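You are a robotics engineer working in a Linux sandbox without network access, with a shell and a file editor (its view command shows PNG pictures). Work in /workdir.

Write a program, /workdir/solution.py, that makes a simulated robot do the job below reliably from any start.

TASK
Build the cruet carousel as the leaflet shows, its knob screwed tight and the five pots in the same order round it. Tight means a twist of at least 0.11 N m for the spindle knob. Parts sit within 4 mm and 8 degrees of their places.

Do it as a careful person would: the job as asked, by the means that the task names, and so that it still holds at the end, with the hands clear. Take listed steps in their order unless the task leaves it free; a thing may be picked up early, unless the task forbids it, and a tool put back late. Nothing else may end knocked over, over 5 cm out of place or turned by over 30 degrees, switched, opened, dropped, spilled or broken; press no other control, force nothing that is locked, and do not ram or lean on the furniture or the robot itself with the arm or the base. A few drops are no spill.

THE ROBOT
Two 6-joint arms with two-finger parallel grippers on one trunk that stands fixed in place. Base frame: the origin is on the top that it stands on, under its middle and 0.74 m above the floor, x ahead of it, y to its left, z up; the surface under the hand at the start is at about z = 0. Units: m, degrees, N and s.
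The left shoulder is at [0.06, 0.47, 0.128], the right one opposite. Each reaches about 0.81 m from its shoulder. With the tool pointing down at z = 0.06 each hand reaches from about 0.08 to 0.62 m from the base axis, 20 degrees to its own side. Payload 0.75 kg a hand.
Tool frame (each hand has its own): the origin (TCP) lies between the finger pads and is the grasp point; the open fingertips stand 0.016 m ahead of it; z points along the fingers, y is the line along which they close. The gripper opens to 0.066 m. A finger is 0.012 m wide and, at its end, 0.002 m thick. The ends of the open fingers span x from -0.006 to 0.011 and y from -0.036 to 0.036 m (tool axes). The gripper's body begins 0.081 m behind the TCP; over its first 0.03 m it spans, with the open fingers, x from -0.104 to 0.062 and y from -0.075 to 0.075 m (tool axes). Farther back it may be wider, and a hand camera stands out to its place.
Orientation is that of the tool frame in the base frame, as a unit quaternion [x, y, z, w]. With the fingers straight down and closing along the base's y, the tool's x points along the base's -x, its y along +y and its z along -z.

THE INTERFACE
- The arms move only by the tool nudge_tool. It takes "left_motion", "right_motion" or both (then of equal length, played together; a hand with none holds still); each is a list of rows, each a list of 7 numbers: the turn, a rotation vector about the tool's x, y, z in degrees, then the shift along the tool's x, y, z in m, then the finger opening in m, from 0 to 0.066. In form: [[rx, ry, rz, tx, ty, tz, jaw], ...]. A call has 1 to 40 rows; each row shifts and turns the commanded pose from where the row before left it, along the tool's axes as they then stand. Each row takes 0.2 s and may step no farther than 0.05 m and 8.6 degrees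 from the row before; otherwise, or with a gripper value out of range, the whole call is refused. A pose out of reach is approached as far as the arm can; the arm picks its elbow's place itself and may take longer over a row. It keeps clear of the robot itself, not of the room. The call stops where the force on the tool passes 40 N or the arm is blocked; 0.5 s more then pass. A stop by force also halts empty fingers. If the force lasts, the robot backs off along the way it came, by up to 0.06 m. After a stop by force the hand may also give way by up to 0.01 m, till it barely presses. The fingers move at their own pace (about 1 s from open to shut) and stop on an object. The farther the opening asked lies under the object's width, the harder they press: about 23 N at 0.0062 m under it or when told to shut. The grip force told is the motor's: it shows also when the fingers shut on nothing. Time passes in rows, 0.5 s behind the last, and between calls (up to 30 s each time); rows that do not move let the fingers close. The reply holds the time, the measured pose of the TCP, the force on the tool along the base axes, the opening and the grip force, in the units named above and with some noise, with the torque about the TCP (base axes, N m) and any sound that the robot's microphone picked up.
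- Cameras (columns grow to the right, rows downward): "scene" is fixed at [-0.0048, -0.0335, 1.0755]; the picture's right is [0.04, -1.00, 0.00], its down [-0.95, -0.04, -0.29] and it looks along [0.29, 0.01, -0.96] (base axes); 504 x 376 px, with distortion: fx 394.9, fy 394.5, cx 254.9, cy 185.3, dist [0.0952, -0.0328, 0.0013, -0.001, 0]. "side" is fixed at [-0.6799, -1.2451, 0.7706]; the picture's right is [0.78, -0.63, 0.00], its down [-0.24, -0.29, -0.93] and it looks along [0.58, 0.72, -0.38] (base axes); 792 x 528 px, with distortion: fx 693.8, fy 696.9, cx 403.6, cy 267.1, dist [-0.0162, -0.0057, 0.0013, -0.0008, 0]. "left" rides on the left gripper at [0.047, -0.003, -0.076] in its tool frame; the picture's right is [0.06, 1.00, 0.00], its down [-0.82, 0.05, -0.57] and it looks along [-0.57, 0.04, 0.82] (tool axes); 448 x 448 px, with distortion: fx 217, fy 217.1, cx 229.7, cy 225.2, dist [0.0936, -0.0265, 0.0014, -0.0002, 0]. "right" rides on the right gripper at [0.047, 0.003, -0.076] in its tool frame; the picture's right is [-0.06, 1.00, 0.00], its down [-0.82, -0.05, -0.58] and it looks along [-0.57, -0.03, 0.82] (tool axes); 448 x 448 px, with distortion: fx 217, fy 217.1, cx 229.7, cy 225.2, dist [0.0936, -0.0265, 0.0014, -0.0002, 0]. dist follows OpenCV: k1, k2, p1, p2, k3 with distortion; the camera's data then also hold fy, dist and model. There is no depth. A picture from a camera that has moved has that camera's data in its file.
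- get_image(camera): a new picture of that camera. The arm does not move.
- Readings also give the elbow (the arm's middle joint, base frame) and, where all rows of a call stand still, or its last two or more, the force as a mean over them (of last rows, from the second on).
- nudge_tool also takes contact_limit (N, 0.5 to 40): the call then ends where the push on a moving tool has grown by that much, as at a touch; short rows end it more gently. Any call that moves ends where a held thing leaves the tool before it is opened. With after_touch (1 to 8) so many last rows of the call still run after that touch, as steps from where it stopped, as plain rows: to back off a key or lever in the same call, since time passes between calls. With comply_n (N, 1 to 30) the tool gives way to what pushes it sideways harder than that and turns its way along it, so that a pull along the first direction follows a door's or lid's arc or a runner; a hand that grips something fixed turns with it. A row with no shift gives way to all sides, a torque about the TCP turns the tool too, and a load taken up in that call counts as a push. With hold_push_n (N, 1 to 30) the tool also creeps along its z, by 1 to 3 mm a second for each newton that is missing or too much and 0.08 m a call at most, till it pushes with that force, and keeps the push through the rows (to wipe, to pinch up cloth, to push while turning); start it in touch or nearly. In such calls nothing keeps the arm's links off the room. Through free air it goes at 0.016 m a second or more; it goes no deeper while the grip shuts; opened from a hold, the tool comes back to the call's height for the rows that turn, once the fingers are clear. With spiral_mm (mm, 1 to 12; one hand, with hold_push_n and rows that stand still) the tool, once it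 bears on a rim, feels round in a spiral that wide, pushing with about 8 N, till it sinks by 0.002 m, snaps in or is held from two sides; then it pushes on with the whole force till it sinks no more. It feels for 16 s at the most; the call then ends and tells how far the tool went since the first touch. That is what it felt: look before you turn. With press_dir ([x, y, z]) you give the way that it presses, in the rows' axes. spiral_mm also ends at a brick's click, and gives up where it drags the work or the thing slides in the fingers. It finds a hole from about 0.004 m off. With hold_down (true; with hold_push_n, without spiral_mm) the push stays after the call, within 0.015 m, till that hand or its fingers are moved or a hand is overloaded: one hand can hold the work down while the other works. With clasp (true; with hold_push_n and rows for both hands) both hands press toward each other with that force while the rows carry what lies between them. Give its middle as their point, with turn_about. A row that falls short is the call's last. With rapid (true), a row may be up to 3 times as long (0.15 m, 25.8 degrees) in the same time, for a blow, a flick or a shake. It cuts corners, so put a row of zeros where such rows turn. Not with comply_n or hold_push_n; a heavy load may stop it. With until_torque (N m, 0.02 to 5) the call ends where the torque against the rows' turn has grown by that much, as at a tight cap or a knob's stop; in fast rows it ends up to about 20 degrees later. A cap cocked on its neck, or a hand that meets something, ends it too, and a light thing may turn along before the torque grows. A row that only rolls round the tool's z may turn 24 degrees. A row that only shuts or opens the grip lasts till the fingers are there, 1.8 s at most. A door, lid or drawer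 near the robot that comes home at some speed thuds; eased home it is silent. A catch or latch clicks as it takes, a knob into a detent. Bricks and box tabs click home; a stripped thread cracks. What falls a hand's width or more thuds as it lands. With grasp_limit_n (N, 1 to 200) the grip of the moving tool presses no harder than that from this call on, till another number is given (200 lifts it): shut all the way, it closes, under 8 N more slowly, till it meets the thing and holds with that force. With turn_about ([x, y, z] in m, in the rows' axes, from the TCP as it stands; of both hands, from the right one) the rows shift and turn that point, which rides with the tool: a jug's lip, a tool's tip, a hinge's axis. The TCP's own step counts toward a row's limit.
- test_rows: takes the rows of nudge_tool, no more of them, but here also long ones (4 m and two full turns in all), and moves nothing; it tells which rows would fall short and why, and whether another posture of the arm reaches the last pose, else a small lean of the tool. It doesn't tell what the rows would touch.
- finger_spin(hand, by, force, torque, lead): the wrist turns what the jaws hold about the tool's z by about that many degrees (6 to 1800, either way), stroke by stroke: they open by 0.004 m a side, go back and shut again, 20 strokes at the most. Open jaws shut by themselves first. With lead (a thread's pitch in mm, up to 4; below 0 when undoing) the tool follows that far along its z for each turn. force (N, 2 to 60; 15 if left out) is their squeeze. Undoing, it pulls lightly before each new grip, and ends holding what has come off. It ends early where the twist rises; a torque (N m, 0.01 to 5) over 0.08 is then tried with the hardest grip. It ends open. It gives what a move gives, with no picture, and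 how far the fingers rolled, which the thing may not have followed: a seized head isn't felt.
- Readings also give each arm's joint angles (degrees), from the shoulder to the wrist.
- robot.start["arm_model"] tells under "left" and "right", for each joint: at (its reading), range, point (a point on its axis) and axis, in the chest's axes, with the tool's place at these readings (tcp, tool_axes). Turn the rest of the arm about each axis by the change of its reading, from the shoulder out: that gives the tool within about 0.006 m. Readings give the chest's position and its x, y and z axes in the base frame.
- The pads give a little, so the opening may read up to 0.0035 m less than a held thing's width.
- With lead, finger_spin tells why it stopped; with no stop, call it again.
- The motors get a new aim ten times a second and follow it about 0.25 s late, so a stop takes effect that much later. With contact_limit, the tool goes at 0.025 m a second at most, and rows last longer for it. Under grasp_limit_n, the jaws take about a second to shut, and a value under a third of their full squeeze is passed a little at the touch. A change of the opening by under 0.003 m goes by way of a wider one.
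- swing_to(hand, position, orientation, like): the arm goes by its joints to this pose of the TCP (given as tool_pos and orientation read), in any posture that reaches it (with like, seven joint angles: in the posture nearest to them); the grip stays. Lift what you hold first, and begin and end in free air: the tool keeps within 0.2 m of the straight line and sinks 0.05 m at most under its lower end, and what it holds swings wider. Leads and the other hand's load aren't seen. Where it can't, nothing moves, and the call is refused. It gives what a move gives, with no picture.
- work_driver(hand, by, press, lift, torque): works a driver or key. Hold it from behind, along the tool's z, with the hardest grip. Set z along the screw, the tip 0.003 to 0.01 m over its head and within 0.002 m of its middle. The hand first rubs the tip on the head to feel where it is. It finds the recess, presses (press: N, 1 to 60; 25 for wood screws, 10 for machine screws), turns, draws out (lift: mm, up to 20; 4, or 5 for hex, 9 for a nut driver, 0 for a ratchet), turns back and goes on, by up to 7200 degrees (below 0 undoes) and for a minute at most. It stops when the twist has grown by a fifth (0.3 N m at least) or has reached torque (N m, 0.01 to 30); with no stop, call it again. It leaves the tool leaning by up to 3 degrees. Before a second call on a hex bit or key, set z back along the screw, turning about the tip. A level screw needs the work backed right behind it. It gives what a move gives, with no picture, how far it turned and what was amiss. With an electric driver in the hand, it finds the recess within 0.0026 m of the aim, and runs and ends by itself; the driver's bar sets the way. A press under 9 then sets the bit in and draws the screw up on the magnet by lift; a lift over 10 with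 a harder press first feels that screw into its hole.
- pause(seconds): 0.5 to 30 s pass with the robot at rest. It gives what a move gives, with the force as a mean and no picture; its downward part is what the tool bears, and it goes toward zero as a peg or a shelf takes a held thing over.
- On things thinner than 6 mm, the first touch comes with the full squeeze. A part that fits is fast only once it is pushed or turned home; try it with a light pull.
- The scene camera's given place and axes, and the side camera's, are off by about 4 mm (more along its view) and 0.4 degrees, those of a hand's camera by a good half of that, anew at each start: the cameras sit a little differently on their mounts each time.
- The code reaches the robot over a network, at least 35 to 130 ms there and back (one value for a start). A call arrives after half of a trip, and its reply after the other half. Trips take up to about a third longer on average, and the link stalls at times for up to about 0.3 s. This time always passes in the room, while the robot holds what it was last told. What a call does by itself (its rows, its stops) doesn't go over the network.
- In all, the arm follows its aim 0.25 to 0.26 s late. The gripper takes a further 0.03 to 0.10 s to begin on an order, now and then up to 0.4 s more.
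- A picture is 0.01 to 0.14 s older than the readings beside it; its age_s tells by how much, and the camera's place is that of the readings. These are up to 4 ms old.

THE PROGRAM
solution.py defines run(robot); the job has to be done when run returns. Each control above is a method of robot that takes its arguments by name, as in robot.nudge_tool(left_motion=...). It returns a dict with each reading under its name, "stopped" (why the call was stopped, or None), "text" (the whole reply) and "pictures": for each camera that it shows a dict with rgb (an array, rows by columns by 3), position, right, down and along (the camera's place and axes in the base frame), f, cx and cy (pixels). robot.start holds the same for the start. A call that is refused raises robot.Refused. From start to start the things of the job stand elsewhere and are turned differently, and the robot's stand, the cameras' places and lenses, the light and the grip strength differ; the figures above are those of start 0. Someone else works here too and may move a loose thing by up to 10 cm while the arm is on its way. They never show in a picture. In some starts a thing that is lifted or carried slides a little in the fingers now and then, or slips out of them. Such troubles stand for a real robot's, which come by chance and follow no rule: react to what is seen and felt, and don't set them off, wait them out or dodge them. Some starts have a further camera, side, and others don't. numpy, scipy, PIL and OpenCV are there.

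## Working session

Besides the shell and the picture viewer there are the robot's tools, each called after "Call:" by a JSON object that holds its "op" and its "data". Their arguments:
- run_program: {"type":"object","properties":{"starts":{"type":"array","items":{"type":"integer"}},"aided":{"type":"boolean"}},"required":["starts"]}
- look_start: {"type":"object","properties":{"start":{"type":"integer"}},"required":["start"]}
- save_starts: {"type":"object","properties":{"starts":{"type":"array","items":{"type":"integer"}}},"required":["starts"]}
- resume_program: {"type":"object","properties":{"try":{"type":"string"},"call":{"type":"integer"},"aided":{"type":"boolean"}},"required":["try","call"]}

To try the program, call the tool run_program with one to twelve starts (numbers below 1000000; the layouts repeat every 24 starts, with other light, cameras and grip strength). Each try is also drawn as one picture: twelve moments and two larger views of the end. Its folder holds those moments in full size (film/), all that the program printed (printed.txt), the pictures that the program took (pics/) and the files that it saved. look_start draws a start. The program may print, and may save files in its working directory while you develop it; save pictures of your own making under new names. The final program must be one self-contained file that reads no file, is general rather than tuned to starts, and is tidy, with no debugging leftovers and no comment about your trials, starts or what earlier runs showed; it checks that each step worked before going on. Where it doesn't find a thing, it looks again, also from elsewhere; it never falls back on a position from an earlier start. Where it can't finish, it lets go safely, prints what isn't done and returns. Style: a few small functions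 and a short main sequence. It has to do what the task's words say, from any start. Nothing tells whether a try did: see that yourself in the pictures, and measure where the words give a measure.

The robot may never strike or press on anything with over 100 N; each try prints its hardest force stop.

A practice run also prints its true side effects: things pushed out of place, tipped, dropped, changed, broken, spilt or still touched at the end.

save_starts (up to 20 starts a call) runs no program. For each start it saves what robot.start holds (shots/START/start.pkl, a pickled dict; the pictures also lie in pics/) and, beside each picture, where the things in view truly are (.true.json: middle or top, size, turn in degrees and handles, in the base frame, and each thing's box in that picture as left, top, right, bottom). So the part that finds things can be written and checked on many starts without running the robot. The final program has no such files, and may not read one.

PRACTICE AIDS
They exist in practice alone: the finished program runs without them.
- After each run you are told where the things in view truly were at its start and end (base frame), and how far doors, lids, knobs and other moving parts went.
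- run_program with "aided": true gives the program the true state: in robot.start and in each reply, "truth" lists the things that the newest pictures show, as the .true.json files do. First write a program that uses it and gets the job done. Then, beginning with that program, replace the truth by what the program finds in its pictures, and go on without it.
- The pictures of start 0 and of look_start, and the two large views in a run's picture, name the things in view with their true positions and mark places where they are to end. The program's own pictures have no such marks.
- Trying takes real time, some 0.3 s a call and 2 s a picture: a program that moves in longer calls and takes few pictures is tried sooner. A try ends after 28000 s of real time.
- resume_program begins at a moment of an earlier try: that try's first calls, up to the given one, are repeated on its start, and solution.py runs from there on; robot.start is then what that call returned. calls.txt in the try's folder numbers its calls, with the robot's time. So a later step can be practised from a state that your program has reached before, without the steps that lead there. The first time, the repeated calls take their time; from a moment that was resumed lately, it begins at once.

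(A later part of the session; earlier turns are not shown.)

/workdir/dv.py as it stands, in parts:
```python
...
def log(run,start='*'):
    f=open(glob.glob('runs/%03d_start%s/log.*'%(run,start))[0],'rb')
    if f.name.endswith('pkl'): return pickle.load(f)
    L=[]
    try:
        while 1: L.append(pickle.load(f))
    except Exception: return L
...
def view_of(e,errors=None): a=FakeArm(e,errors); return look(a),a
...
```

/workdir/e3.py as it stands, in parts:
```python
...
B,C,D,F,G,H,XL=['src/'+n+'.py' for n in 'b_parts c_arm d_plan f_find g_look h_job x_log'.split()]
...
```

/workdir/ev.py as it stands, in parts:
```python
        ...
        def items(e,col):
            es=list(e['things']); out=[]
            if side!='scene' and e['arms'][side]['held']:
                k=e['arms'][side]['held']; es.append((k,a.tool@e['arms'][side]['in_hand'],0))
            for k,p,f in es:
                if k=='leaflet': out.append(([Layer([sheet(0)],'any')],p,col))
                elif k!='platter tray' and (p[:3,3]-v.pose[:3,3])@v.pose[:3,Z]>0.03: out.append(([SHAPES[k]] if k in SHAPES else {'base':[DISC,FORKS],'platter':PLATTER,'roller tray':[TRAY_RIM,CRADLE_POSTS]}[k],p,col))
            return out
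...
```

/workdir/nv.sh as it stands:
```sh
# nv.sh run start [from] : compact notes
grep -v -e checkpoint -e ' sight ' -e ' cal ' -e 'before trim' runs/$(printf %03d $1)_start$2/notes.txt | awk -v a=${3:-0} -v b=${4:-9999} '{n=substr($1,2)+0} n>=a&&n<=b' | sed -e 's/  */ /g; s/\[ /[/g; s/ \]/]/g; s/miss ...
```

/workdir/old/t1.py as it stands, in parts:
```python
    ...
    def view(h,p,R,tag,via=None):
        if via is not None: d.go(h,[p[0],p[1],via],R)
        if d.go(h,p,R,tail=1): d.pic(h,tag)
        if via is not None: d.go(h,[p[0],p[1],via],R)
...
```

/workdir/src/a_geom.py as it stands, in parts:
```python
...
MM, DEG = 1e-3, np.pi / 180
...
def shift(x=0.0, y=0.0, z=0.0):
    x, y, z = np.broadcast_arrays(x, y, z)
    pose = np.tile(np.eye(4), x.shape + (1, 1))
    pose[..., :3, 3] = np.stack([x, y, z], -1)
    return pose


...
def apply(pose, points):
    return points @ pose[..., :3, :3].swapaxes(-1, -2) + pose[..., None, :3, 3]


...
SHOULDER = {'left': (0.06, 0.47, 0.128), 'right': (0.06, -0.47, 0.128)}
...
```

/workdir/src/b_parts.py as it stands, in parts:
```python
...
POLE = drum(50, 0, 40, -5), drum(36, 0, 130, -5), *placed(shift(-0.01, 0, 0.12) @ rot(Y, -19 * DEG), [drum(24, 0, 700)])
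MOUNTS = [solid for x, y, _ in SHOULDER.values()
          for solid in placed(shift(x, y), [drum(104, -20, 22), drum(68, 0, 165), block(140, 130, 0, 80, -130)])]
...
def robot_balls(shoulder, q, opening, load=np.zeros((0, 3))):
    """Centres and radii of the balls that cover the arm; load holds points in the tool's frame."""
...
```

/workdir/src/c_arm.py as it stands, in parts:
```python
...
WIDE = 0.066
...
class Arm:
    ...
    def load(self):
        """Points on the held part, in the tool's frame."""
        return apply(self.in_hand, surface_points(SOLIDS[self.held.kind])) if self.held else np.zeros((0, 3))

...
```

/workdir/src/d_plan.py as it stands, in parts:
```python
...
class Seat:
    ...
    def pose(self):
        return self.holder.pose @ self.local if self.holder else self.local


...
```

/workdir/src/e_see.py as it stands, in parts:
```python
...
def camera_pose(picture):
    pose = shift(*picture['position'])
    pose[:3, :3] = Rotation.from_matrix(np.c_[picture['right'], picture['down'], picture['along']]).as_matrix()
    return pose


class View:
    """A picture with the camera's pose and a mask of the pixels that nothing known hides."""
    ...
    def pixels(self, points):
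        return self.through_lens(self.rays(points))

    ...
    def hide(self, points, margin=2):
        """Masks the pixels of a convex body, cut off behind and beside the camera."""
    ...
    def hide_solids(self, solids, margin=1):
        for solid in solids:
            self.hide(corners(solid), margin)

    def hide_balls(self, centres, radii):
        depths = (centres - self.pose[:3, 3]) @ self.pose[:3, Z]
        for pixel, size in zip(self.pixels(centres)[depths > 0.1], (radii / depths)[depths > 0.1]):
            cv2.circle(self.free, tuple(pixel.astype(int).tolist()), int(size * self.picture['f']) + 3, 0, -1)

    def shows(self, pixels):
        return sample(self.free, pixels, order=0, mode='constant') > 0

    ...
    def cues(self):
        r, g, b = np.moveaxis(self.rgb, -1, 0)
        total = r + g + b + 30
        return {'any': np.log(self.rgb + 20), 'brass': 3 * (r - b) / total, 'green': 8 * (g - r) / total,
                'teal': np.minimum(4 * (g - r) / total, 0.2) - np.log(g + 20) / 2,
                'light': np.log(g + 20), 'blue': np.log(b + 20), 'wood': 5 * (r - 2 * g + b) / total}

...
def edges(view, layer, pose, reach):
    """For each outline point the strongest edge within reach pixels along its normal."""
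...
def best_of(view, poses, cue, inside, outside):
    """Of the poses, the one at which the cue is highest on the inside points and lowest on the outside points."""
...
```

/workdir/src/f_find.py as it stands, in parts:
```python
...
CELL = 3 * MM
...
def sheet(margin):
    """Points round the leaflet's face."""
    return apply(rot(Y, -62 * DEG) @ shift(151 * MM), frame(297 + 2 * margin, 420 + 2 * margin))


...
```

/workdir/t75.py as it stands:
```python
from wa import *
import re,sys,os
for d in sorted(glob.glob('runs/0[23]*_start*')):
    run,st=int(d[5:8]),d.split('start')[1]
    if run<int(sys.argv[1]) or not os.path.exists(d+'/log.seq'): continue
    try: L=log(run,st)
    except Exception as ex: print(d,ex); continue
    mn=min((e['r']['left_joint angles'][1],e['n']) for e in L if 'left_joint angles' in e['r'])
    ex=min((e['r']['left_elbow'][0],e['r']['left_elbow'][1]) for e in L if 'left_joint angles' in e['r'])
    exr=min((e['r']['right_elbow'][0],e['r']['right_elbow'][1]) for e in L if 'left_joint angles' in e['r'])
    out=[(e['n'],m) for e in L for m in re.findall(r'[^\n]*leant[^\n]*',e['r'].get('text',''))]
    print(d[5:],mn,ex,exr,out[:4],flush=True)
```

Call:
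{"op": "run_program", "data": {"starts": [202,208,197,187,188,189,192,193,194,195,196,215]}}

```text
start 202: the program ran to its end; ended at 830 s after 409 calls; force stops 0; side effects: none; picture: runs/034_start202/film.png
truly, at the start (base frame, m): cruet stand base middle [0.308, 0.01, 0.051], turned -90.0 degrees; roller middle [0.173, 0.259, 0.017], turned 135.0 degrees; roller middle [0.373, 0.485, 0.012], turned -46.0 degrees; roller middle [0.16, 0.015, 0.012], turned 90.0 degrees; roller middle [0.467, 0.421, 0.017], turned 115.0 degrees; roller middle [0.446, 0.095, 0.012], turned -44.0 degrees; roller middle [0.432, 0.314, 0.017], turned 48.0 degrees; cruet platter middle [0.333, -0.31, 0.028], turned -88.0 degrees; soy cruet middle [0.639, 0.255, 0.043], turned -162.0 degrees; vinegar cruet middle [0.345, 0.314, 0.048], turned -85.0 degrees; salt shaker middle [0.353, 0.192, 0.037], turned -29.0 degrees; pepper shaker middle [0.103, 0.171, 0.032], turned 179.0 degrees; chilli pot middle [0.085, 0.338, 0.023], turned -134.0 degrees; chilli pot lid middle [0.184, -0.281, 0.019], turned 91.0 degrees; spindle knob middle [0.119, -0.123, 0.014], turned -42.0 degrees; platter tray middle [0.293, -0.311, 0.006], turned -88.0 degrees
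truly, at the end (base frame, m): cruet stand base middle [0.311, 0.013, 0.051], turned -89.0 degrees; roller middle [0.309, 0.086, 0.032], turned 91.0 degrees; roller middle [0.375, -0.023, 0.032], turned -29.0 degrees; roller middle [0.247, 0.048, 0.032], turned -29.0 degrees; roller middle [0.374, 0.05, 0.032], turned 31.0 degrees; roller middle [0.247, -0.026, 0.032], turned -149.0 degrees; cruet platter middle [0.312, 0.012, 0.067], turned -47.0 degrees; soy cruet middle [0.296, -0.059, 0.093], turned 152.0 degrees; vinegar cruet middle [0.376, -0.022, 0.093], turned 107.0 degrees; salt shaker middle [0.239, 0.004, 0.082], turned 178.0 degrees; pepper shaker middle [0.281, 0.079, 0.082], turned -25.0 degrees; chilli pot middle [0.366, 0.062, 0.073], turned -35.0 degrees; chilli pot lid middle [0.366, 0.061, 0.103], turned 156.0 degrees; spindle knob middle [0.311, 0.013, 0.105], turned -65.0 degrees; platter tray middle [0.293, -0.311, 0.006], turned -88.0 degrees
The carousel is built.

start 208: the program ran to its end; ended at 1275 s after 793 calls; force stops 0; side effects: none; picture: runs/034_start208/film.png
truly, at the start (base frame, m): cruet stand base middle [0.356, 0.005, 0.051], turned 6.0 degrees; roller middle [0.191, 0.487, 0.012], turned 26.0 degrees; roller middle [0.004, 0.334, 0.012], turned -110.0 degrees; roller middle [0.083, 0.208, 0.012], turned 14.0 degrees; roller middle [0.547, 0.303, 0.012], turned 168.0 degrees; roller middle [0.098, 0.081, 0.012], turned -143.0 degrees; roller middle [0.324, 0.205, 0.017], turned -82.0 degrees; cruet platter middle [0.361, -0.275, 0.028], turned -90.0 degrees; soy cruet middle [0.436, 0.379, 0.048], turned -90.0 degrees; vinegar cruet middle [0.398, 0.29, 0.048], turned -164.0 degrees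; salt shaker middle [0.508, 0.441, 0.032], turned -110.0 degrees; pepper shaker middle [0.326, 0.283, 0.037], turned 179.0 degrees; chilli pot middle [0.129, -0.033, 0.023], turned -72.0 degrees; chilli pot lid middle [0.072, -0.172, 0.014], turned 141.0 degrees; spindle knob middle [-0.013, -0.244, 0.014], turned -85.0 degrees; roller tray middle [0.321, 0.295, 0.013], turned -90.0 degrees
truly, at the end (base frame, m): cruet stand base middle [0.357, 0.01, 0.051], turned 8.0 degrees; roller middle [0.386, 0.079, 0.032], turned 68.0 degrees; roller middle [0.312, 0.068, 0.032], turned -52.0 degrees; roller middle [0.33, -0.059, 0.032], turned 69.0 degrees; roller middle [0.285, 0.0, 0.032], turned 8.0 degrees; roller middle [0.403, -0.049, 0.032], turned 128.0 degrees; roller middle [0.431, 0.02, 0.032], turned -172.0 degrees; cruet platter middle [0.358, 0.01, 0.067], turned 29.0 degrees; soy cruet middle [0.347, -0.064, 0.093], turned -138.0 degrees; vinegar cruet middle [0.424, -0.022, 0.093], turned 150.0 degrees; salt shaker middle [0.286, -0.003, 0.082], turned 67.0 degrees; pepper shaker middle [0.322, 0.075, 0.082], turned -62.0 degrees; chilli pot middle [0.409, 0.063, 0.073], turned 51.0 degrees; chilli pot lid middle [0.393, 0.073, 0.11], turned -87.0 degrees; spindle knob middle [0.357, 0.01, 0.105], turned -122.0 degrees
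Giving up: no loose lid was found. Not done: lid.

start 197: the program ran to its end; ended at 700 s after 381 calls; force stops 0; side effects: none; picture: runs/034_start197/film.png
truly, at the start (base frame, m): cruet stand base middle [0.318, -0.013, 0.051], turned -90.0 degrees; roller middle [0.597, 0.234, 0.012], turned 73.0 degrees; roller middle [0.252, 0.198, 0.017], turned 144.0 degrees; roller middle [0.128, 0.074, 0.012], turned -113.0 degrees; roller middle [0.432, 0.119, 0.012], turned -173.0 degrees; roller middle [0.475, 0.457, 0.012], turned -31.0 degrees; roller middle [0.181, -0.044, 0.012], turned 106.0 degrees; cruet platter middle [0.361, -0.275, 0.028], turned -90.0 degrees; soy cruet middle [0.243, 0.334, 0.048], turned -42.0 degrees; vinegar cruet middle [0.422, 0.23, 0.048], turned 84.0 degrees; salt shaker middle [0.305, 0.51, 0.032], turned -7.0 degrees; pepper shaker middle [-0.016, 0.272, 0.032], turned 107.0 degrees; chilli pot middle [0.319, 0.272, 0.028], turned 101.0 degrees; chilli pot lid middle [0.115, -0.127, 0.014], turned 118.0 degrees; spindle knob middle [0.192, -0.317, 0.019], turned -151.0 degrees; roller tray middle [0.321, 0.295, 0.013], turned -90.0 degrees
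truly, at the end (base frame, m): cruet stand base middle [0.317, -0.014, 0.051], turned -90.0 degrees; roller middle [0.382, 0.024, 0.032], turned -150.0 degrees; roller middle [0.318, -0.088, 0.032], turned 90.0 degrees; roller middle [0.254, -0.051, 0.032], turned 30.0 degrees; roller middle [0.317, 0.059, 0.032], turned 90.0 degrees; roller middle [0.382, -0.051, 0.032], turned -30.0 degrees; cruet platter middle [0.317, -0.014, 0.067], turned -49.0 degrees; soy cruet middle [0.302, -0.087, 0.093], turned -24.0 degrees; vinegar cruet middle [0.381, -0.05, 0.093], turned 73.0 degrees; salt shaker middle [0.244, -0.021, 0.082], turned 147.0 degrees; pepper shaker middle [0.288, 0.053, 0.082], turned -67.0 degrees; chilli pot middle [0.374, 0.035, 0.073], turned 174.0 degrees; chilli pot lid middle [0.374, 0.035, 0.103], turned -124.0 degrees; spindle knob middle [0.317, -0.014, 0.105], turned -134.0 degrees; roller tray middle [0.32, 0.293, 0.013], turned -90.0 degrees
The carousel is built.

start 187: the program ran to its end; ended at 601 s after 321 calls; force stops 0; side effects: none; picture: runs/034_start187/film.png
truly, at the start (base frame, m): cruet stand base middle [0.353, 0.052, 0.051], turned -100.0 degrees; roller middle [0.029, 0.211, 0.012], turned -11.0 degrees; roller middle [0.203, 0.179, 0.012], turned -150.0 degrees; roller middle [0.414, 0.341, 0.017], turned 174.0 degrees; roller middle [0.336, 0.227, 0.017], turned -148.0 degrees; roller middle [0.184, -0.02, 0.012], turned -82.0 degrees; roller middle [0.077, 0.06, 0.012], turned -42.0 degrees; cruet platter middle [0.361, -0.225, 0.028], turned -90.0 degrees; soy cruet middle [0.436, 0.429, 0.048], turned -90.0 degrees; vinegar cruet middle [0.55, 0.301, 0.043], turned 31.0 degrees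; salt shaker middle [0.482, 0.552, 0.032], turned -142.0 degrees; pepper shaker middle [0.335, 0.429, 0.037], turned -46.0 degrees; chilli pot middle [0.247, 0.376, 0.028], turned 132.0 degrees; chilli pot lid middle [0.056, -0.234, 0.014], turned 163.0 degrees; spindle knob middle [0.19, -0.325, 0.019], turned 120.0 degrees; platter tray middle [0.321, -0.225, 0.006], turned -90.0 degrees
truly, at the end (base frame, m): cruet stand base middle [0.352, 0.052, 0.051], turned -100.0 degrees; roller middle [0.283, 0.026, 0.032], turned -160.0 degrees; roller middle [0.421, 0.077, 0.032], turned 19.0 degrees; roller middle [0.296, 0.099, 0.032], turned 141.0 degrees; roller middle [0.366, 0.123, 0.032], turned -100.0 degrees; roller middle [0.409, 0.004, 0.032], turned 140.0 degrees; roller middle [0.34, -0.021, 0.032], turned -100.0 degrees; cruet platter middle [0.353, 0.052, 0.067], turned -85.0 degrees; soy cruet middle [0.379, -0.017, 0.093], turned -149.0 degrees; vinegar cruet middle [0.426, 0.059, 0.093], turned 107.0 degrees; salt shaker middle [0.482, 0.552, 0.032], turned -142.0 degrees; pepper shaker middle [0.289, 0.089, 0.082], turned 131.0 degrees; chilli pot middle [0.246, 0.376, 0.028], turned 132.0 degrees; chilli pot lid middle [0.056, -0.234, 0.014], turned 163.0 degrees; spindle knob middle [0.352, 0.052, 0.105], turned 25.0 degrees; roller tray middle [0.32, 0.345, 0.013], turned -90.0 degrees
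Giving up: the left arm has no view of the place. Not done: salt, chilli, lid.

start 188: the program ran to its end; ended at 829 s after 453 calls; force stops 0; side effects: none; picture: runs/034_start188/film.png
truly, at the start (base frame, m): cruet stand base middle [0.227, 0.005, 0.051], turned 173.0 degrees; roller middle [0.35, 0.498, 0.012], turned 35.0 degrees; roller middle [0.326, 0.298, 0.017], turned 128.0 degrees; roller middle [0.262, 0.242, 0.017], turned -152.0 degrees; roller middle [0.472, 0.315, 0.017], turned -4.0 degrees; roller middle [0.046, 0.238, 0.012], turned -129.0 degrees; roller middle [0.327, 0.38, 0.017], turned 130.0 degrees; cruet platter middle [0.361, -0.275, 0.028], turned -90.0 degrees; soy cruet middle [0.205, 0.504, 0.043], turned -169.0 degrees; vinegar cruet middle [0.509, 0.409, 0.043], turned 134.0 degrees; salt shaker middle [0.4, 0.306, 0.037], turned -27.0 degrees; pepper shaker middle [0.606, 0.29, 0.032], turned 156.0 degrees; chilli pot middle [0.424, 0.076, 0.023], turned 154.0 degrees; chilli pot lid middle [0.194, -0.368, 0.019], turned 30.0 degrees; spindle knob middle [0.025, -0.209, 0.014], turned -45.0 degrees; platter tray middle [0.321, -0.275, 0.006], turned -90.0 degrees
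truly, at the end (base frame, m): cruet stand base middle [0.231, 0.001, 0.051], turned 172.0 degrees; roller middle [0.159, 0.012, 0.032], turned -8.0 degrees; roller middle [0.304, -0.009, 0.032], turned 171.0 degrees; roller middle [0.259, -0.067, 0.032], turned 112.0 degrees; roller middle [0.205, 0.069, 0.032], turned -68.0 degrees; roller middle [0.186, -0.057, 0.032], turned -128.0 degrees; roller middle [0.277, 0.059, 0.032], turned -128.0 degrees; cruet platter middle [0.231, 0.001, 0.067], turned -40.0 degrees; soy cruet middle [0.227, -0.073, 0.093], turned 7.0 degrees; vinegar cruet middle [0.299, -0.025, 0.093], turned 100.0 degrees; salt shaker middle [0.159, -0.017, 0.082], turned 175.0 degrees; pepper shaker middle [0.191, 0.065, 0.082], turned -180.0 degrees; chilli pot middle [0.278, 0.059, 0.073], turned -87.0 degrees; chilli pot lid middle [0.278, 0.059, 0.103], turned 89.0 degrees; spindle knob middle [0.231, 0.001, 0.105], turned -76.0 degrees
The carousel is built.

start 189: the program ran to its end; ended at 775 s after 435 calls; force stops 0; side effects: none; picture: runs/034_start189/film.png
truly, at the start (base frame, m): cruet stand base middle [0.282, 0.066, 0.051], turned -1.0 degrees; roller middle [0.383, 0.429, 0.017], turned 33.0 degrees; roller middle [0.472, 0.4, 0.017], turned 126.0 degrees; roller middle [0.455, 0.038, 0.012], turned 13.0 degrees; roller middle [0.316, 0.529, 0.012], turned 125.0 degrees; roller middle [0.515, 0.171, 0.012], turned 0.0 degrees; roller middle [0.503, 0.341, 0.017], turned -128.0 degrees; cruet platter middle [0.411, -0.225, 0.028], turned -90.0 degrees; soy cruet middle [0.391, 0.554, 0.043], turned 82.0 degrees; vinegar cruet middle [0.476, 0.269, 0.048], turned -15.0 degrees; salt shaker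 middle [0.472, 0.102, 0.032], turned -67.0 degrees; pepper shaker middle [0.058, 0.33, 0.032], turned -175.0 degrees; chilli pot middle [0.361, 0.271, 0.028], turned 32.0 degrees; chilli pot lid middle [0.125, -0.272, 0.014], turned 81.0 degrees; spindle knob middle [0.277, -0.071, 0.014], turned 99.0 degrees; platter tray middle [0.371, -0.225, 0.006], turned -90.0 degrees
truly, at the end (base frame, m): cruet stand base middle [0.281, 0.067, 0.051], turned -2.0 degrees; roller middle [0.207, 0.069, 0.032], turned 179.0 degrees; roller middle [0.32, 0.13, 0.032], turned -121.0 degrees; roller middle [0.316, 0.001, 0.032], turned 119.0 degrees; roller middle [0.246, 0.133, 0.032], turned -62.0 degrees; roller middle [0.355, 0.065, 0.032], turned 177.0 degrees; roller middle [0.242, 0.003, 0.032], turned 58.0 degrees; cruet platter middle [0.281, 0.067, 0.067], turned -16.0 degrees; soy cruet middle [0.308, -0.002, 0.093], turned -22.0 degrees; vinegar cruet middle [0.357, 0.07, 0.093], turned -6.0 degrees; salt shaker middle [0.223, 0.021, 0.082], turned -177.0 degrees; pepper shaker middle [0.22, 0.109, 0.082], turned 47.0 degrees; chilli pot middle [0.302, 0.138, 0.073], turned 121.0 degrees; chilli pot lid middle [0.302, 0.138, 0.103], turned 152.0 degrees; spindle knob middle [0.281, 0.067, 0.105], turned 77.0 degrees; roller tray middle [0.371, 0.345, 0.013], turned -90.0 degrees
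The carousel is built.

start 192: the program ran to its end; ended at 804 s after 444 calls; force stops 0; side effects: none; picture: runs/034_start192/film.png
truly, at the start (base frame, m): cruet stand base middle [0.29, -0.037, 0.051], turned -93.0 degrees; roller middle [0.093, 0.25, 0.012], turned -102.0 degrees; roller middle [0.448, 0.191, 0.017], turned 45.0 degrees; roller middle [0.44, 0.326, 0.017], turned -90.0 degrees; roller middle [0.391, 0.155, 0.017], turned -55.0 degrees; roller middle [0.544, 0.195, 0.012], turned 6.0 degrees; roller middle [0.45, 0.011, 0.012], turned 167.0 degrees; cruet platter middle [0.361, -0.325, 0.028], turned -90.0 degrees; soy cruet middle [0.556, 0.274, 0.043], turned 97.0 degrees; vinegar cruet middle [0.36, 0.269, 0.048], turned 161.0 degrees; salt shaker middle [0.06, 0.155, 0.032], turned -53.0 degrees; pepper shaker middle [0.386, 0.448, 0.032], turned -172.0 degrees; chilli pot middle [0.062, 0.33, 0.023], turned -141.0 degrees; chilli pot lid middle [0.086, -0.194, 0.014], turned 171.0 degrees; spindle knob middle [0.084, -0.061, 0.014], turned -60.0 degrees; platter tray middle [0.321, -0.325, 0.006], turned -90.0 degrees
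truly, at the end (base frame, m): cruet stand base middle [0.292, -0.04, 0.051], turned -95.0 degrees; roller middle [0.286, -0.113, 0.032], turned 86.0 degrees; roller middle [0.232, 0.002, 0.032], turned 145.0 degrees; roller middle [0.298, 0.034, 0.032], turned 85.0 degrees; roller middle [0.226, -0.071, 0.032], turned -155.0 degrees; roller middle [0.353, -0.082, 0.032], turned 146.0 degrees; roller middle [0.36, -0.008, 0.032], turned 26.0 degrees; cruet platter middle [0.292, -0.04, 0.067], turned -65.0 degrees; soy cruet middle [0.258, -0.104, 0.093], turned 19.0 degrees; vinegar cruet middle [0.342, -0.094, 0.093], turned 136.0 degrees; salt shaker middle [0.22, -0.027, 0.082], turned 180.0 degrees; pepper shaker middle [0.283, 0.033, 0.082], turned -85.0 degrees; chilli pot middle [0.36, -0.009, 0.073], turned 7.0 degrees; chilli pot lid middle [0.36, -0.009, 0.103], turned 117.0 degrees; spindle knob middle [0.292, -0.04, 0.105], turned -9.0 degrees; platter tray middle [0.321, -0.325, 0.006], turned -90.0 degrees
The carousel is built.

start 193: the program ran to its end; ended at 819 s after 410 calls; force stops 0; side effects: none; picture: runs/034_start193/film.png
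truly, at the start (base frame, m): cruet stand base middle [0.304, -0.045, 0.051], turned -94.0 degrees; roller middle [0.31, 0.267, 0.017], turned -105.0 degrees; roller middle [0.444, 0.041, 0.012], turned 160.0 degrees; roller middle [0.378, 0.36, 0.017], turned 100.0 degrees; roller middle [0.154, 0.073, 0.012], turned 102.0 degrees; roller middle [0.246, 0.169, 0.017], turned -123.0 degrees; roller middle [0.099, 0.16, 0.012], turned -133.0 degrees; cruet platter middle [0.352, -0.359, 0.028], turned -88.0 degrees; soy cruet middle [0.347, 0.199, 0.048], turned -174.0 degrees; vinegar cruet middle [0.599, 0.262, 0.043], turned 69.0 degrees; salt shaker middle [0.526, 0.205, 0.032], turned -93.0 degrees; pepper shaker middle [0.232, 0.465, 0.032], turned -96.0 degrees; chilli pot middle [0.369, 0.291, 0.028], turned -16.0 degrees; chilli pot lid middle [0.185, -0.355, 0.019], turned 116.0 degrees; spindle knob middle [0.104, 0.01, 0.014], turned -49.0 degrees; platter tray middle [0.312, -0.361, 0.006], turned -88.0 degrees
truly, at the end (base frame, m): cruet stand base middle [0.225, -0.033, 0.051], turned -92.0 degrees; roller middle [0.162, 0.005, 0.032], turned 149.0 degrees; roller middle [0.16, -0.069, 0.032], turned -152.0 degrees; roller middle [0.287, -0.071, 0.032], turned -32.0 degrees; roller middle [0.222, -0.107, 0.032], turned 88.0 degrees; roller middle [0.289, 0.002, 0.032], turned 28.0 degrees; cruet platter middle [0.225, -0.034, 0.067], turned -31.0 degrees; soy cruet middle [0.229, -0.107, 0.093], turned 179.0 degrees; vinegar cruet middle [0.298, -0.051, 0.093], turned 56.0 degrees; salt shaker middle [0.157, -0.063, 0.082], turned 172.0 degrees; pepper shaker middle [0.177, 0.023, 0.082], turned 38.0 degrees; chilli pot middle [0.263, 0.029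, 0.073], turned 72.0 degrees; chilli pot lid middle [0.262, 0.029, 0.103], turned 133.0 degrees; spindle knob middle [0.225, -0.033, 0.105], turned -114.0 degrees; platter tray middle [0.312, -0.361, 0.006], turned -88.0 degrees
The carousel is built.

start 194: the program ran to its end; ended at 783 s after 385 calls; force stops 0; side effects: none; picture: runs/034_start194/film.png
truly, at the start (base frame, m): cruet stand base middle [0.3, -0.052, 0.051], turned -90.0 degrees; roller middle [0.095, 0.266, 0.012], turned 101.0 degrees; roller middle [0.369, 0.202, 0.017], turned 94.0 degrees; roller middle [0.186, 0.273, 0.017], turned 130.0 degrees; roller middle [0.269, 0.373, 0.017], turned 84.0 degrees; roller middle [0.279, 0.131, 0.017], turned 114.0 degrees; roller middle [0.456, 0.026, 0.012], turned 158.0 degrees; cruet platter middle [0.361, -0.325, 0.028], turned -90.0 degrees; soy cruet middle [0.368, 0.302, 0.048], turned 25.0 degrees; vinegar cruet middle [0.253, 0.433, 0.043], turned 84.0 degrees; salt shaker middle [0.429, 0.187, 0.037], turned 37.0 degrees; pepper shaker middle [0.619, 0.268, 0.032], turned 166.0 degrees; chilli pot middle [0.124, -0.007, 0.023], turned 51.0 degrees; chilli pot lid middle [0.114, -0.189, 0.014], turned 2.0 degrees; spindle knob middle [0.11, -0.118, 0.014], turned -67.0 degrees; platter tray middle [0.321, -0.325, 0.006], turned -90.0 degrees
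truly, at the end (base frame, m): cruet stand base middle [0.299, -0.051, 0.051], turned -91.0 degrees; roller middle [0.362, -0.088, 0.032], turned -31.0 degrees; roller middle [0.234, -0.014, 0.032], turned 149.0 degrees; roller middle [0.299, 0.023, 0.032], turned -91.0 degrees; roller middle [0.298, -0.124, 0.032], turned 90.0 degrees; roller middle [0.363, -0.014, 0.032], turned -151.0 degrees; roller middle [0.235, -0.087, 0.032], turned -151.0 degrees; cruet platter middle [0.298, -0.052, 0.067], turned -53.0 degrees; soy cruet middle [0.278, -0.122, 0.093], turned 9.0 degrees; vinegar cruet middle [0.357, -0.093, 0.093], turned 150.0 degrees; salt shaker middle [0.224, -0.052, 0.082], turned -129.0 degrees; pepper shaker middle [0.273, 0.018, 0.082], turned -102.0 degrees; chilli pot middle [0.357, -0.008, 0.073], turned 0.0 degrees; chilli pot lid middle [0.357, -0.009, 0.103], turned -29.0 degrees; spindle knob middle [0.299, -0.051, 0.105], turned -145.0 degrees; platter tray middle [0.321, -0.325, 0.006], turned -90.0 degrees
The carousel is built.

start 195: the program ran to its end; ended at 718 s after 380 calls; force stops 0; side effects: none; picture: runs/034_start195/film.png
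truly, at the start (base frame, m): cruet stand base middle [0.365, 0.047, 0.051], turned -92.0 degrees; roller middle [0.079, 0.346, 0.012], turned 157.0 degrees; roller middle [0.324, 0.234, 0.017], turned 122.0 degrees; roller middle [0.169, 0.026, 0.012], turned 150.0 degrees; roller middle [0.25, 0.303, 0.017], turned 156.0 degrees; roller middle [0.111, 0.028, 0.012], turned -174.0 degrees; roller middle [0.162, 0.278, 0.012], turned 165.0 degrees; cruet platter middle [0.411, -0.225, 0.028], turned -90.0 degrees; soy cruet middle [0.415, 0.538, 0.043], turned 123.0 degrees; vinegar cruet middle [0.571, 0.334, 0.043], turned -132.0 degrees; salt shaker middle [0.473, 0.255, 0.037], turned 85.0 degrees; pepper shaker middle [0.358, 0.44, 0.037], turned -100.0 degrees; chilli pot middle [0.476, 0.356, 0.028], turned -50.0 degrees; chilli pot lid middle [0.177, -0.122, 0.014], turned -86.0 degrees; spindle knob middle [0.113, -0.102, 0.014], turned 32.0 degrees; roller tray middle [0.371, 0.345, 0.013], turned -90.0 degrees
truly, at the end (base frame, m): cruet stand base middle [0.363, 0.046, 0.051], turned -93.0 degrees; roller middle [0.301, 0.087, 0.032], turned -33.0 degrees; roller middle [0.298, 0.013, 0.032], turned 27.0 degrees; roller middle [0.359, -0.028, 0.032], turned -93.0 degrees; roller middle [0.368, 0.119, 0.032], turned 87.0 degrees; roller middle [0.429, 0.079, 0.032], turned -153.0 degrees; roller middle [0.425, 0.005, 0.032], turned -33.0 degrees; cruet platter middle [0.363, 0.046, 0.067], turned -62.0 degrees; soy cruet middle [0.333, -0.02, 0.093], turned 24.0 degrees; vinegar cruet middle [0.416, -0.006, 0.093], turned -160.0 degrees; salt shaker middle [0.291, 0.056, 0.082], turned -89.0 degrees; pepper shaker middle [0.351, 0.117, 0.082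], turned 3.0 degrees; chilli pot middle [0.428, 0.081, 0.073], turned -8.0 degrees; chilli pot lid middle [0.428, 0.081, 0.103], turned 6.0 degrees; spindle knob middle [0.363, 0.046, 0.105], turned 78.0 degrees; roller tray middle [0.371, 0.345, 0.013], turned -90.0 degrees
The carousel is built.

start 196: the program ran to its end; ended at 636 s after 345 calls; force stops 0; side effects: none; picture: runs/034_start196/film.png
truly, at the start (base frame, m): cruet stand base middle [0.367, 0.069, 0.051], turned -86.0 degrees; roller middle [0.32, 0.443, 0.017], turned -61.0 degrees; roller middle [0.216, 0.04, 0.012], turned 98.0 degrees; roller middle [0.099, 0.189, 0.012], turned -126.0 degrees; roller middle [0.333, 0.378, 0.017], turned 26.0 degrees; roller middle [0.192, 0.1, 0.012], turned 151.0 degrees; roller middle [0.361, 0.281, 0.017], turned 11.0 degrees; cruet platter middle [0.361, -0.225, 0.028], turned -90.0 degrees; soy cruet middle [0.405, 0.36, 0.048], turned -92.0 degrees; vinegar cruet middle [0.247, 0.325, 0.048], turned -11.0 degrees; salt shaker middle [0.581, 0.326, 0.032], turned 84.0 degrees; pepper shaker middle [0.314, 0.534, 0.032], turned 10.0 degrees; chilli pot middle [0.115, 0.015, 0.023], turned 109.0 degrees; chilli pot lid middle [0.045, -0.208, 0.014], turned 32.0 degrees; spindle knob middle [0.196, 0.168, 0.014], turned 86.0 degrees; platter tray middle [0.321, -0.225, 0.006], turned -90.0 degrees
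truly, at the end (base frame, m): cruet stand base middle [0.365, 0.07, 0.051], turned -86.0 degrees; roller middle [0.371, -0.004, 0.032], turned -85.0 degrees; roller middle [0.426, 0.112, 0.032], turned -146.0 degrees; roller middle [0.36, 0.143, 0.032], turned -85.0 degrees; roller middle [0.432, 0.038, 0.032], turned 154.0 degrees; roller middle [0.305, 0.029, 0.032], turned -146.0 degrees; cruet platter middle [0.365, 0.07, 0.067], turned -86.0 degrees; soy cruet middle [0.392, 0.001, 0.093], turned -116.0 degrees; vinegar cruet middle [0.439, 0.074, 0.093], turned -19.0 degrees; salt shaker middle [0.63, 0.293, 0.023], turned 56.0 degrees; pepper shaker middle [0.303, 0.109, 0.082], turned 147.0 degrees; chilli pot middle [0.115, 0.015, 0.023], turned 109.0 degrees; chilli pot lid middle [0.045, -0.208, 0.014], turned 32.0 degrees; spindle knob middle [0.365, 0.07, 0.105], turned 110.0 degrees; roller tray middle [0.321, 0.345, 0.013], turned -90.0 degrees
Giving up: no grip on the salt is free. Not done: salt, chilli, lid.

start 215: the program ran to its end; ended at 894 s after 471 calls; force stops 0; side effects: none; picture: runs/034_start215/film.png
truly, at the start (base frame, m): cruet stand base middle [0.283, -0.005, 0.051], turned -176.0 degrees; roller middle [0.496, 0.414, 0.017], turned 156.0 degrees; roller middle [0.166, 0.275, 0.012], turned -22.0 degrees; roller middle [0.475, -0.015, 0.012], turned -124.0 degrees; roller middle [0.412, 0.419, 0.017], turned -176.0 degrees; roller middle [0.383, 0.49, 0.012], turned 127.0 degrees; roller middle [0.277, 0.197, 0.017], turned -18.0 degrees; cruet platter middle [0.411, -0.275, 0.028], turned -90.0 degrees; soy cruet middle [0.618, 0.259, 0.043], turned 89.0 degrees; vinegar cruet middle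 [0.297, 0.341, 0.048], turned 136.0 degrees; salt shaker middle [0.361, 0.189, 0.037], turned 101.0 degrees; pepper shaker middle [0.691, 0.36, 0.032], turned -99.0 degrees; chilli pot middle [0.396, 0.297, 0.028], turned 11.0 degrees; chilli pot lid middle [0.257, -0.238, 0.019], turned 22.0 degrees; spindle knob middle [0.158, -0.164, 0.014], turned 155.0 degrees; roller tray middle [0.371, 0.295, 0.013], turned -90.0 degrees
truly, at the end (base frame, m): cruet stand base middle [0.277, 0.001, 0.051], turned -176.0 degrees; roller middle [0.204, -0.004, 0.032], turned -176.0 degrees; roller middle [0.244, -0.065, 0.032], turned 63.0 degrees; roller middle [0.318, -0.06, 0.032], turned -56.0 degrees; roller middle [0.309, 0.067, 0.032], turned -117.0 degrees; roller middle [0.236, 0.062, 0.032], turned 124.0 degrees; roller middle [0.35, 0.006, 0.032], turned 4.0 degrees; cruet platter middle [0.276, 0.001, 0.067], turned -45.0 degrees; soy cruet middle [0.266, -0.071, 0.093], turned 35.0 degrees; vinegar cruet middle [0.343, -0.033, 0.093], turned -29.0 degrees; salt shaker middle [0.204, -0.01, 0.082], turned -37.0 degrees; pepper shaker middle [0.244, 0.067, 0.082], turned -151.0 degrees; chilli pot middle [0.328, 0.053, 0.073], turned 101.0 degrees; chilli pot lid middle [0.327, 0.053, 0.103], turned -5.0 degrees; spindle knob middle [0.277, 0.001, 0.105], turned 162.0 degrees
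The carousel is built.
```

```bash
cd /workdir; python t75.py 34; grep -c TROUBLE runs/034*/notes.txt | tr '\n' ' '; echo; grep -h survey runs/034*/notes.txt | cut -c1-22 | tr '\n' ' '; echo; for s in 188 189 192 193 194 195 197 202 215; do echo $s; grep TROUBLE runs/034_start$s/notes.txt | cut -c1-110; done; sh nv.sh 34 187 318 | head -8; sh nv.sh 34 196 300 | grep -v refit | cut -c1-130
```

```text
034_start187 (-22.6, 14) (0.0001, 0.4692) (-0.0028, -0.4719) []
034_start188 (-43.5, 68) (-0.0811, 0.3928) (-0.0427, -0.5784) []
034_start189 (-28.6, 349) (-0.0043, 0.4689) (-0.0079, -0.4672) []
034_start192 (-23.2, 439) (-0.0051, 0.468) (-0.005, -0.468) []
034_start193 (-30.6, 339) (-0.0415, 0.4742) (-0.0097, -0.5352) []
034_start194 (-23.5, 126) (-0.0043, 0.4794) (-0.0072, -0.4717) []
034_start195 (-26.7, 148) (-0.0041, 0.4682) (-0.0042, -0.4712) []
034_start196 (-22.9, 194) (-0.0039, 0.4709) (-0.0198, -0.5183) []
034_start197 (-26.2, 291) (-0.0179, 0.4906) (-0.0046, -0.4721) []
034_start202 (-23.0, 131) (-0.0048, 0.472) (-0.001, -0.4722) []
034_start208 (-25.6, 202) (-0.0044, 0.4544) (-0.0303, -0.4486) []
034_start215 (-22.4, 276) (-0.0004, 0.474) (-0.0041, -0.4709) []
runs/034_start187/notes.txt:31 runs/034_start188/notes.txt:3 runs/034_start189/notes.txt:4 runs/034_start192/notes.txt:1 runs/034_start193/notes.txt:4 runs/034_start194/notes.txt:2 runs/034_start195/notes.txt:2 runs/034_start196/notes.txt:7 runs/034_start197/notes.txt:0 runs/034_start202/notes.txt:0 runs/034_start208/notes.txt:17 runs/034_start215/notes.txt:12 
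#9 survey [0.73 0.56]  #8 survey [0.74 0.61]  #8 survey [0.78 0.68]  #8 survey [0.73 0.56]  #8 survey [0.74 0.57]  #8 survey [0.74 0.56]  #7 survey [0.79 0.67]  #8 survey [0.75 0.68]  #9 survey [0.74 0.63]  #7 survey [0.74 0.61]  #9 survey [0.75 0.63]  #9 survey [0.79 0.56]  
188
#140 TROUBLE the roller is not where it was
#351 TROUBLE the pepper does not sit in its place
#369 TROUBLE the pepper does not sit in its place
189
#81 TROUBLE the roller is not where it was
#187 TROUBLE the roller does not sit in its place
#352 TROUBLE the left arm did not move freely: out of reach
#360 TROUBLE the left arm did not move freely: out of reach
192
#215 TROUBLE the roller does not sit in its place
193
#176 TROUBLE no grip on the roller is free
#215 TROUBLE no grip on the knob is free
#221 TROUBLE no grip on the knob is free
#224 TROUBLE no grip on the knob is free
194
#45 TROUBLE the roller is not where it was
#267 TROUBLE the vinegar does not go to its place as it is held
195
#308 TROUBLE the pepper is not where it was
#310 TROUBLE the pepper is not where it was
197
202
215
#179 TROUBLE the roller does not sit in its place
#194 TROUBLE no fork is free
#194 TROUBLE no fork is free
#194 TROUBLE no fork is free
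#200 TROUBLE the roller has been moved
#203 TROUBLE the roller is not where it was
#206 TROUBLE the roller is not where it was
#208 TROUBLE the roller is not where it was
#210 TROUBLE the roller is not where it was
#275 TROUBLE the knob does not sit in its place
#357 TROUBLE no free way for the left arm
#361 TROUBLE no free way for the left arm
#320 refit platter 0.7645 293 [0.59 0.07 -0.15][-0.26 -0.3 -0.23]
#320 askew 0.6248 0.5432 [-13.86 -3.75 -82.42][-5.2 -9. 4.82]
#320 seated pepper 0.6248 [0.31 0.25 -0.01][-0.16 0.33 0.01] 0.4005
#320 TROUBLE the left arm has no view of the place
#320 TROUBLE the left arm has no view of the place
#320 TROUBLE the left arm has no view of the place
#320 TROUBLE the left arm has no view of the place
#320 TROUBLE the left arm has no view of the place
#301 held soy 0.5981 [-0.1 -0.73 0.02][0.24 0.62 0.89]
#302 hover error [0.21 0.27 0.06][-0.34 0.68 -3.48]
#303 put error [0.03 0.19 0.1][-0.55 0.52 -0.69]
#307 askew 0.8064 0.6391 [8.94 -14.13 -170.74][4.05 -5.2 5.59]
#307 seated soy 0.8064 [-0.69 -0.52 -0.01][-0.83 1.42 -0.42] 0.8702
#309 choice pepper left -0.3115 0.046 0.04517 True
#311 pick change [-0.19 0.05 3.92][0.14 -0.67 0.08]
#313 pick error [0.06 0.07 0.12][0.18 -0.12 0.11]
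#314 width 0.0446
#317 held pepper 0.6205 [-0.3 -0.09 -0.][-1.49 -0.59 1.23]
#319 hover error [0.07 -0.09 -0.14][0.2 0.71 -1.59]
#320 put error [-0.1 -0.2 0.24][0.82 -0.16 -1.]
#324 askew 0.6483 0.5587 [-13.19 -4.04 -82.59][-4.46 -4.1 4.59]
#324 seated pepper 0.6483 [0.38 -0.14 1.68][1.08 0.9 -0.01] 0.401
#326 choice salt left -0.2918 0.046 0.1223 True
#328 pick change [-0.16 -0.05 1.05][-0.44 -0.15 0.2]
#330 pick error [0.02 -0.13 0.18][-0.33 0.22 2.35]
#331 width 0.0442
#332 STOPPED nudge_tool stopped in row 13 (left hand): the held thing left the tool; the commanded pose is now the measured one
#332 TROUBLE the left arm did not move freely: stopped in row 13 (left hand): the held thing left the tool; the commanded pose is 
#336 TROUBLE the salt is not where it was
#336 TROUBLE no grip on the salt is free
#338 TROUBLE no grip on the salt is free
#340 TROUBLE no grip on the salt is free
#342 TROUBLE no grip on the salt is free
#344 TROUBLE no grip on the salt is free
```

```bash
cd /workdir && grep -n checkpoint runs/034_start208/notes.txt | grep -e lid -e chilli | head -3; sh nv.sh 34 208 0 | grep TROUBLE | cut -c1-100 | head -40
```

```text
296:#469 checkpoint 469_chilli cpu 172
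309:#484 checkpoint 484_lid cpu 174
340:#512 checkpoint 512_lid cpu 176
#125 TROUBLE the roller is not where it was
#131 TROUBLE the left arm did not move freely: out of reach
#158 TROUBLE the left arm did not move freely: out of reach
#167 TROUBLE the left arm did not move freely: out of reach
#176 TROUBLE the left arm did not move freely: out of reach
#185 TROUBLE the left arm did not move freely: out of reach
#194 TROUBLE the left arm did not move freely: out of reach
#200 TROUBLE the left arm did not move freely: out of reach
#209 TROUBLE the left arm did not move freely: out of reach
#218 TROUBLE the left arm did not move freely: out of reach
#227 TROUBLE the left arm did not move freely: out of reach
#236 TROUBLE the left arm did not move freely: out of reach
#242 TROUBLE the left arm did not move freely: out of reach
#266 TROUBLE the roller does not sit in its place
#512 TROUBLE the lid does not sit in its place
#518 TROUBLE the lid is not where it was
#792 TROUBLE no loose lid was found
```

```bash
cd /workdir && cat > t82.py <<'E'
from wa import *
ims=[]; D=[]
for d in sorted(glob.glob('runs/03[1234]_start*')):
    run,st=int(d[5:8]),d.split('start')[1]
    f=open(d+'/log.seq','rb')
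    while 1:
        e=pickle.load(f)
        if e['name']=='get_image' and e['kw']['camera']=='scene': break
    p=e['r']['pictures']['scene']; view=View(p,camera_pose(p))
    view.hide_solids(list(POLE)+MOUNTS)
    for side,a in e['arms'].items():
        c,r=robot_balls(SHOULDER[side],a['read'],WIDE); view.hide_balls(c,r+0.012)
    ck=pickle.load(open(sorted(glob.glob(d+'/ckpt_*'))[0],'rb')); leaf=[t[1] for t in ck['things'] if t[0]=='leaflet'][0]; tray=[t[1] for t in ck['things'] if t[0]=='roller tray'][0]
    view.hide(apply(leaf,sheet(3)))
    D.append((st,p,view.free,ck['corner'],tray[:2,3]))
pickle.dump(D,open('v/edges.pkl','wb'))
for st,p,free,cor,tray in D:
    print(st,int(st)%24,cor/MM,(cor-tray)/MM)
    if abs(cor[1]-0.555)<1e-6 or st=='196': ims.append(cv2.resize((p['rgb']*(0.6+0.4*free[...,None])).astype(np.uint8)[:,:160,::-1],None,fx=1.4,fy=1.4))
cv2.imwrite('v/c.png',np.hstack(ims))
E
python t82.py | awk '{printf "%s | ", $0} NR%3==0{print ""}'
```

```text
145 1 [737. 555.] [408.47 320.45] | 147 3 [770. 660.] [408.31 317.68] | 152 8 [737. 609.] [411.62 323.77] | 
153 9 [737. 621.] [415.87 319.4 ] | 154 10 [737. 555.] [411.38 263.06] | 155 11 [743. 618.] [416.69 318.41] | 
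156 12 [788. 672.] [419.75 326.89] | 158 14 [740. 603.] [404.4  313.41] | 159 15 [740. 621.] [418.22 322.7 ] | 
163 19 [740. 672.] [419.44 321.59] | 166 22 [737. 573.] [412.91 320.53] | 167 23 [785. 612.] [408.05 324.31] | 
168 0 [731. 576.] [414.91 324.49] | 169 1 [737. 573.] [410.14 320.08] | 170 2 [743. 573.] [420.22 323.35] | 
171 3 [791. 675.] [417.47 326.85] | 172 4 [746. 675.] [415.8 323.4] | 173 5 [734. 621.] [415.8  325.08] | 
174 6 [740. 576.] [412.08 329.08] | 175 7 [785. 663.] [416.21 317.51] | 190 22 [731. 564.] [412.08 316.42] | 
191 23 [785. 621.] [410.66 327.94] | 176 8 [728. 648.] [409.82 357.92] | 177 9 [740. 615.] [414.65 320.51] | 
178 10 [743. 630.] [419.42 328.46] | 179 11 [731. 621.] [414.91 318.62] | 180 12 [794. 678.] [418.8  325.42] | 
181 13 [734. 618.] [417.85 321.69] | 182 14 [734. 618.] [405.52 315.03] | 183 15 [728. 606.] [412.01 317.46] | 
184 16 [746. 624.] [421.61 323.95] | 185 17 [791. 618.] [416.56 320.41] | 186 18 [752. 621.] [421.39 325.06] | 
198 6 [743. 567.] [415.13 326.36] | 187 19 [734. 555.] [413.94 209.01] | 188 20 [737. 612.] [411.05 320.25] | 
189 21 [782. 678.] [414.92 322.87] | 192 0 [731. 561.] [413.64 318.48] | 193 1 [740. 570.] [414.87 328.03] | 
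194 2 [737. 564.] [408.66 319.92] | 195 3 [788. 672.] [416.94 322.52] | 196 4 [746. 684.] [422.1  330.34] | 
197 5 [737. 633.] [416.69 324.39] | 202 10 [743. 612.] [413.33 321.28] | 208 16 [749. 630.] [424.81 328.15] | 
215 23 [791. 555.] [416.59 256.14] | 
```

View /workdir/v/c.png

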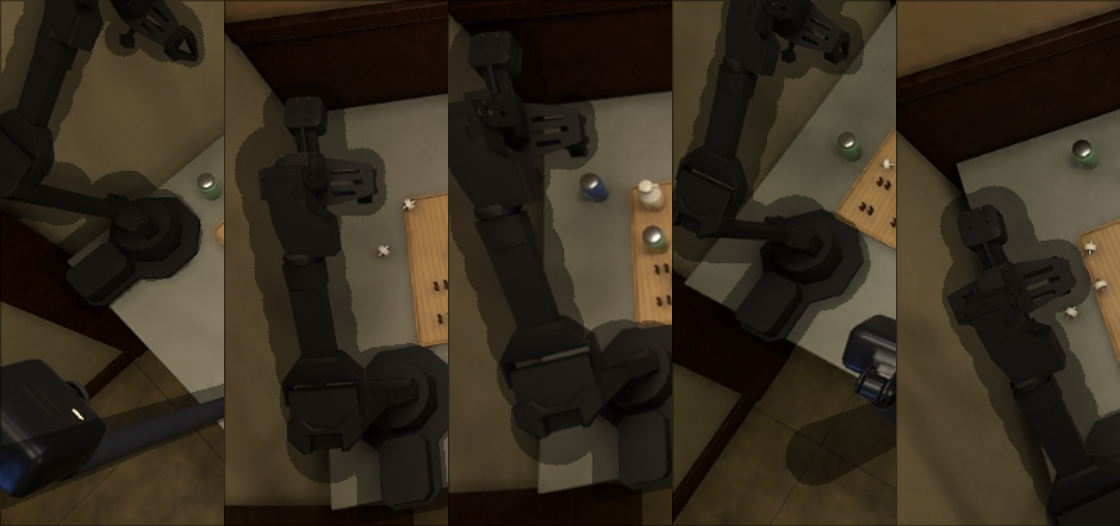

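```bash
cd /workdir && cat > t83.py <<'E'
from wa import *
D={d[0]:d for d in pickle.load(open('v/edges.pkl','rb'))}
line=np.linspace((0.15,0,0),(0.7,0,0),80); o=np.eye(3)[1]; poses=shift(*np.outer(o,0.555+np.arange(-0.03,0.15,CELL)))
R=[]
for d in sorted(glob.glob('runs/03[234]_start*')):
    run,st=int(d[5:8]),d.split('start')[1]; true=D[st][4][1]+0.322
    for e in log(run,st):
        if e['name']=='get_image' and e['kw']['camera']=='left' and e['n']>30 and not e['arms']['left']['held']:
            view,a=view_of(e)
            if view.pose[Z,3]<0.25 or view.pose[Y,3]<0.3 or view.shows(view.pixels(line+true*o)).mean()<0.5: continue
            row=[int(st),e['n']]
            for cue in (view.cues['light'],view.cues['blue'],-view.cues['brass']):
                p,s=best_of(view,poses,cue,line-5*MM*o,line+5*MM*o); row+=[(p[Y,3]-true)/MM,s]
            R.append(row)
R=np.array(R); print(len(R)); print(np.percentile(R[:,2:],[0,2,10,50,90,98,100],axis=0))
print(R[np.abs(R[:,4])>10])
E
python t83.py
```

```text
24
[[-2.86  0.27 -2.86  0.33 -2.97  0.09]
 [-2.86  0.3  -2.86  0.36 -2.97  0.1 ]
 [-0.58  0.37 -0.58  0.43 -2.85  0.11]
 [ 0.11  0.54  0.11  0.61  0.11  0.14]
 [ 4.25  0.98  4.25  0.96  4.75  0.17]
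 [ 4.46  1.13  4.46  1.06  9.49  0.19]
 [ 4.51  1.16  4.51  1.12 11.39  0.2 ]]
[]
```

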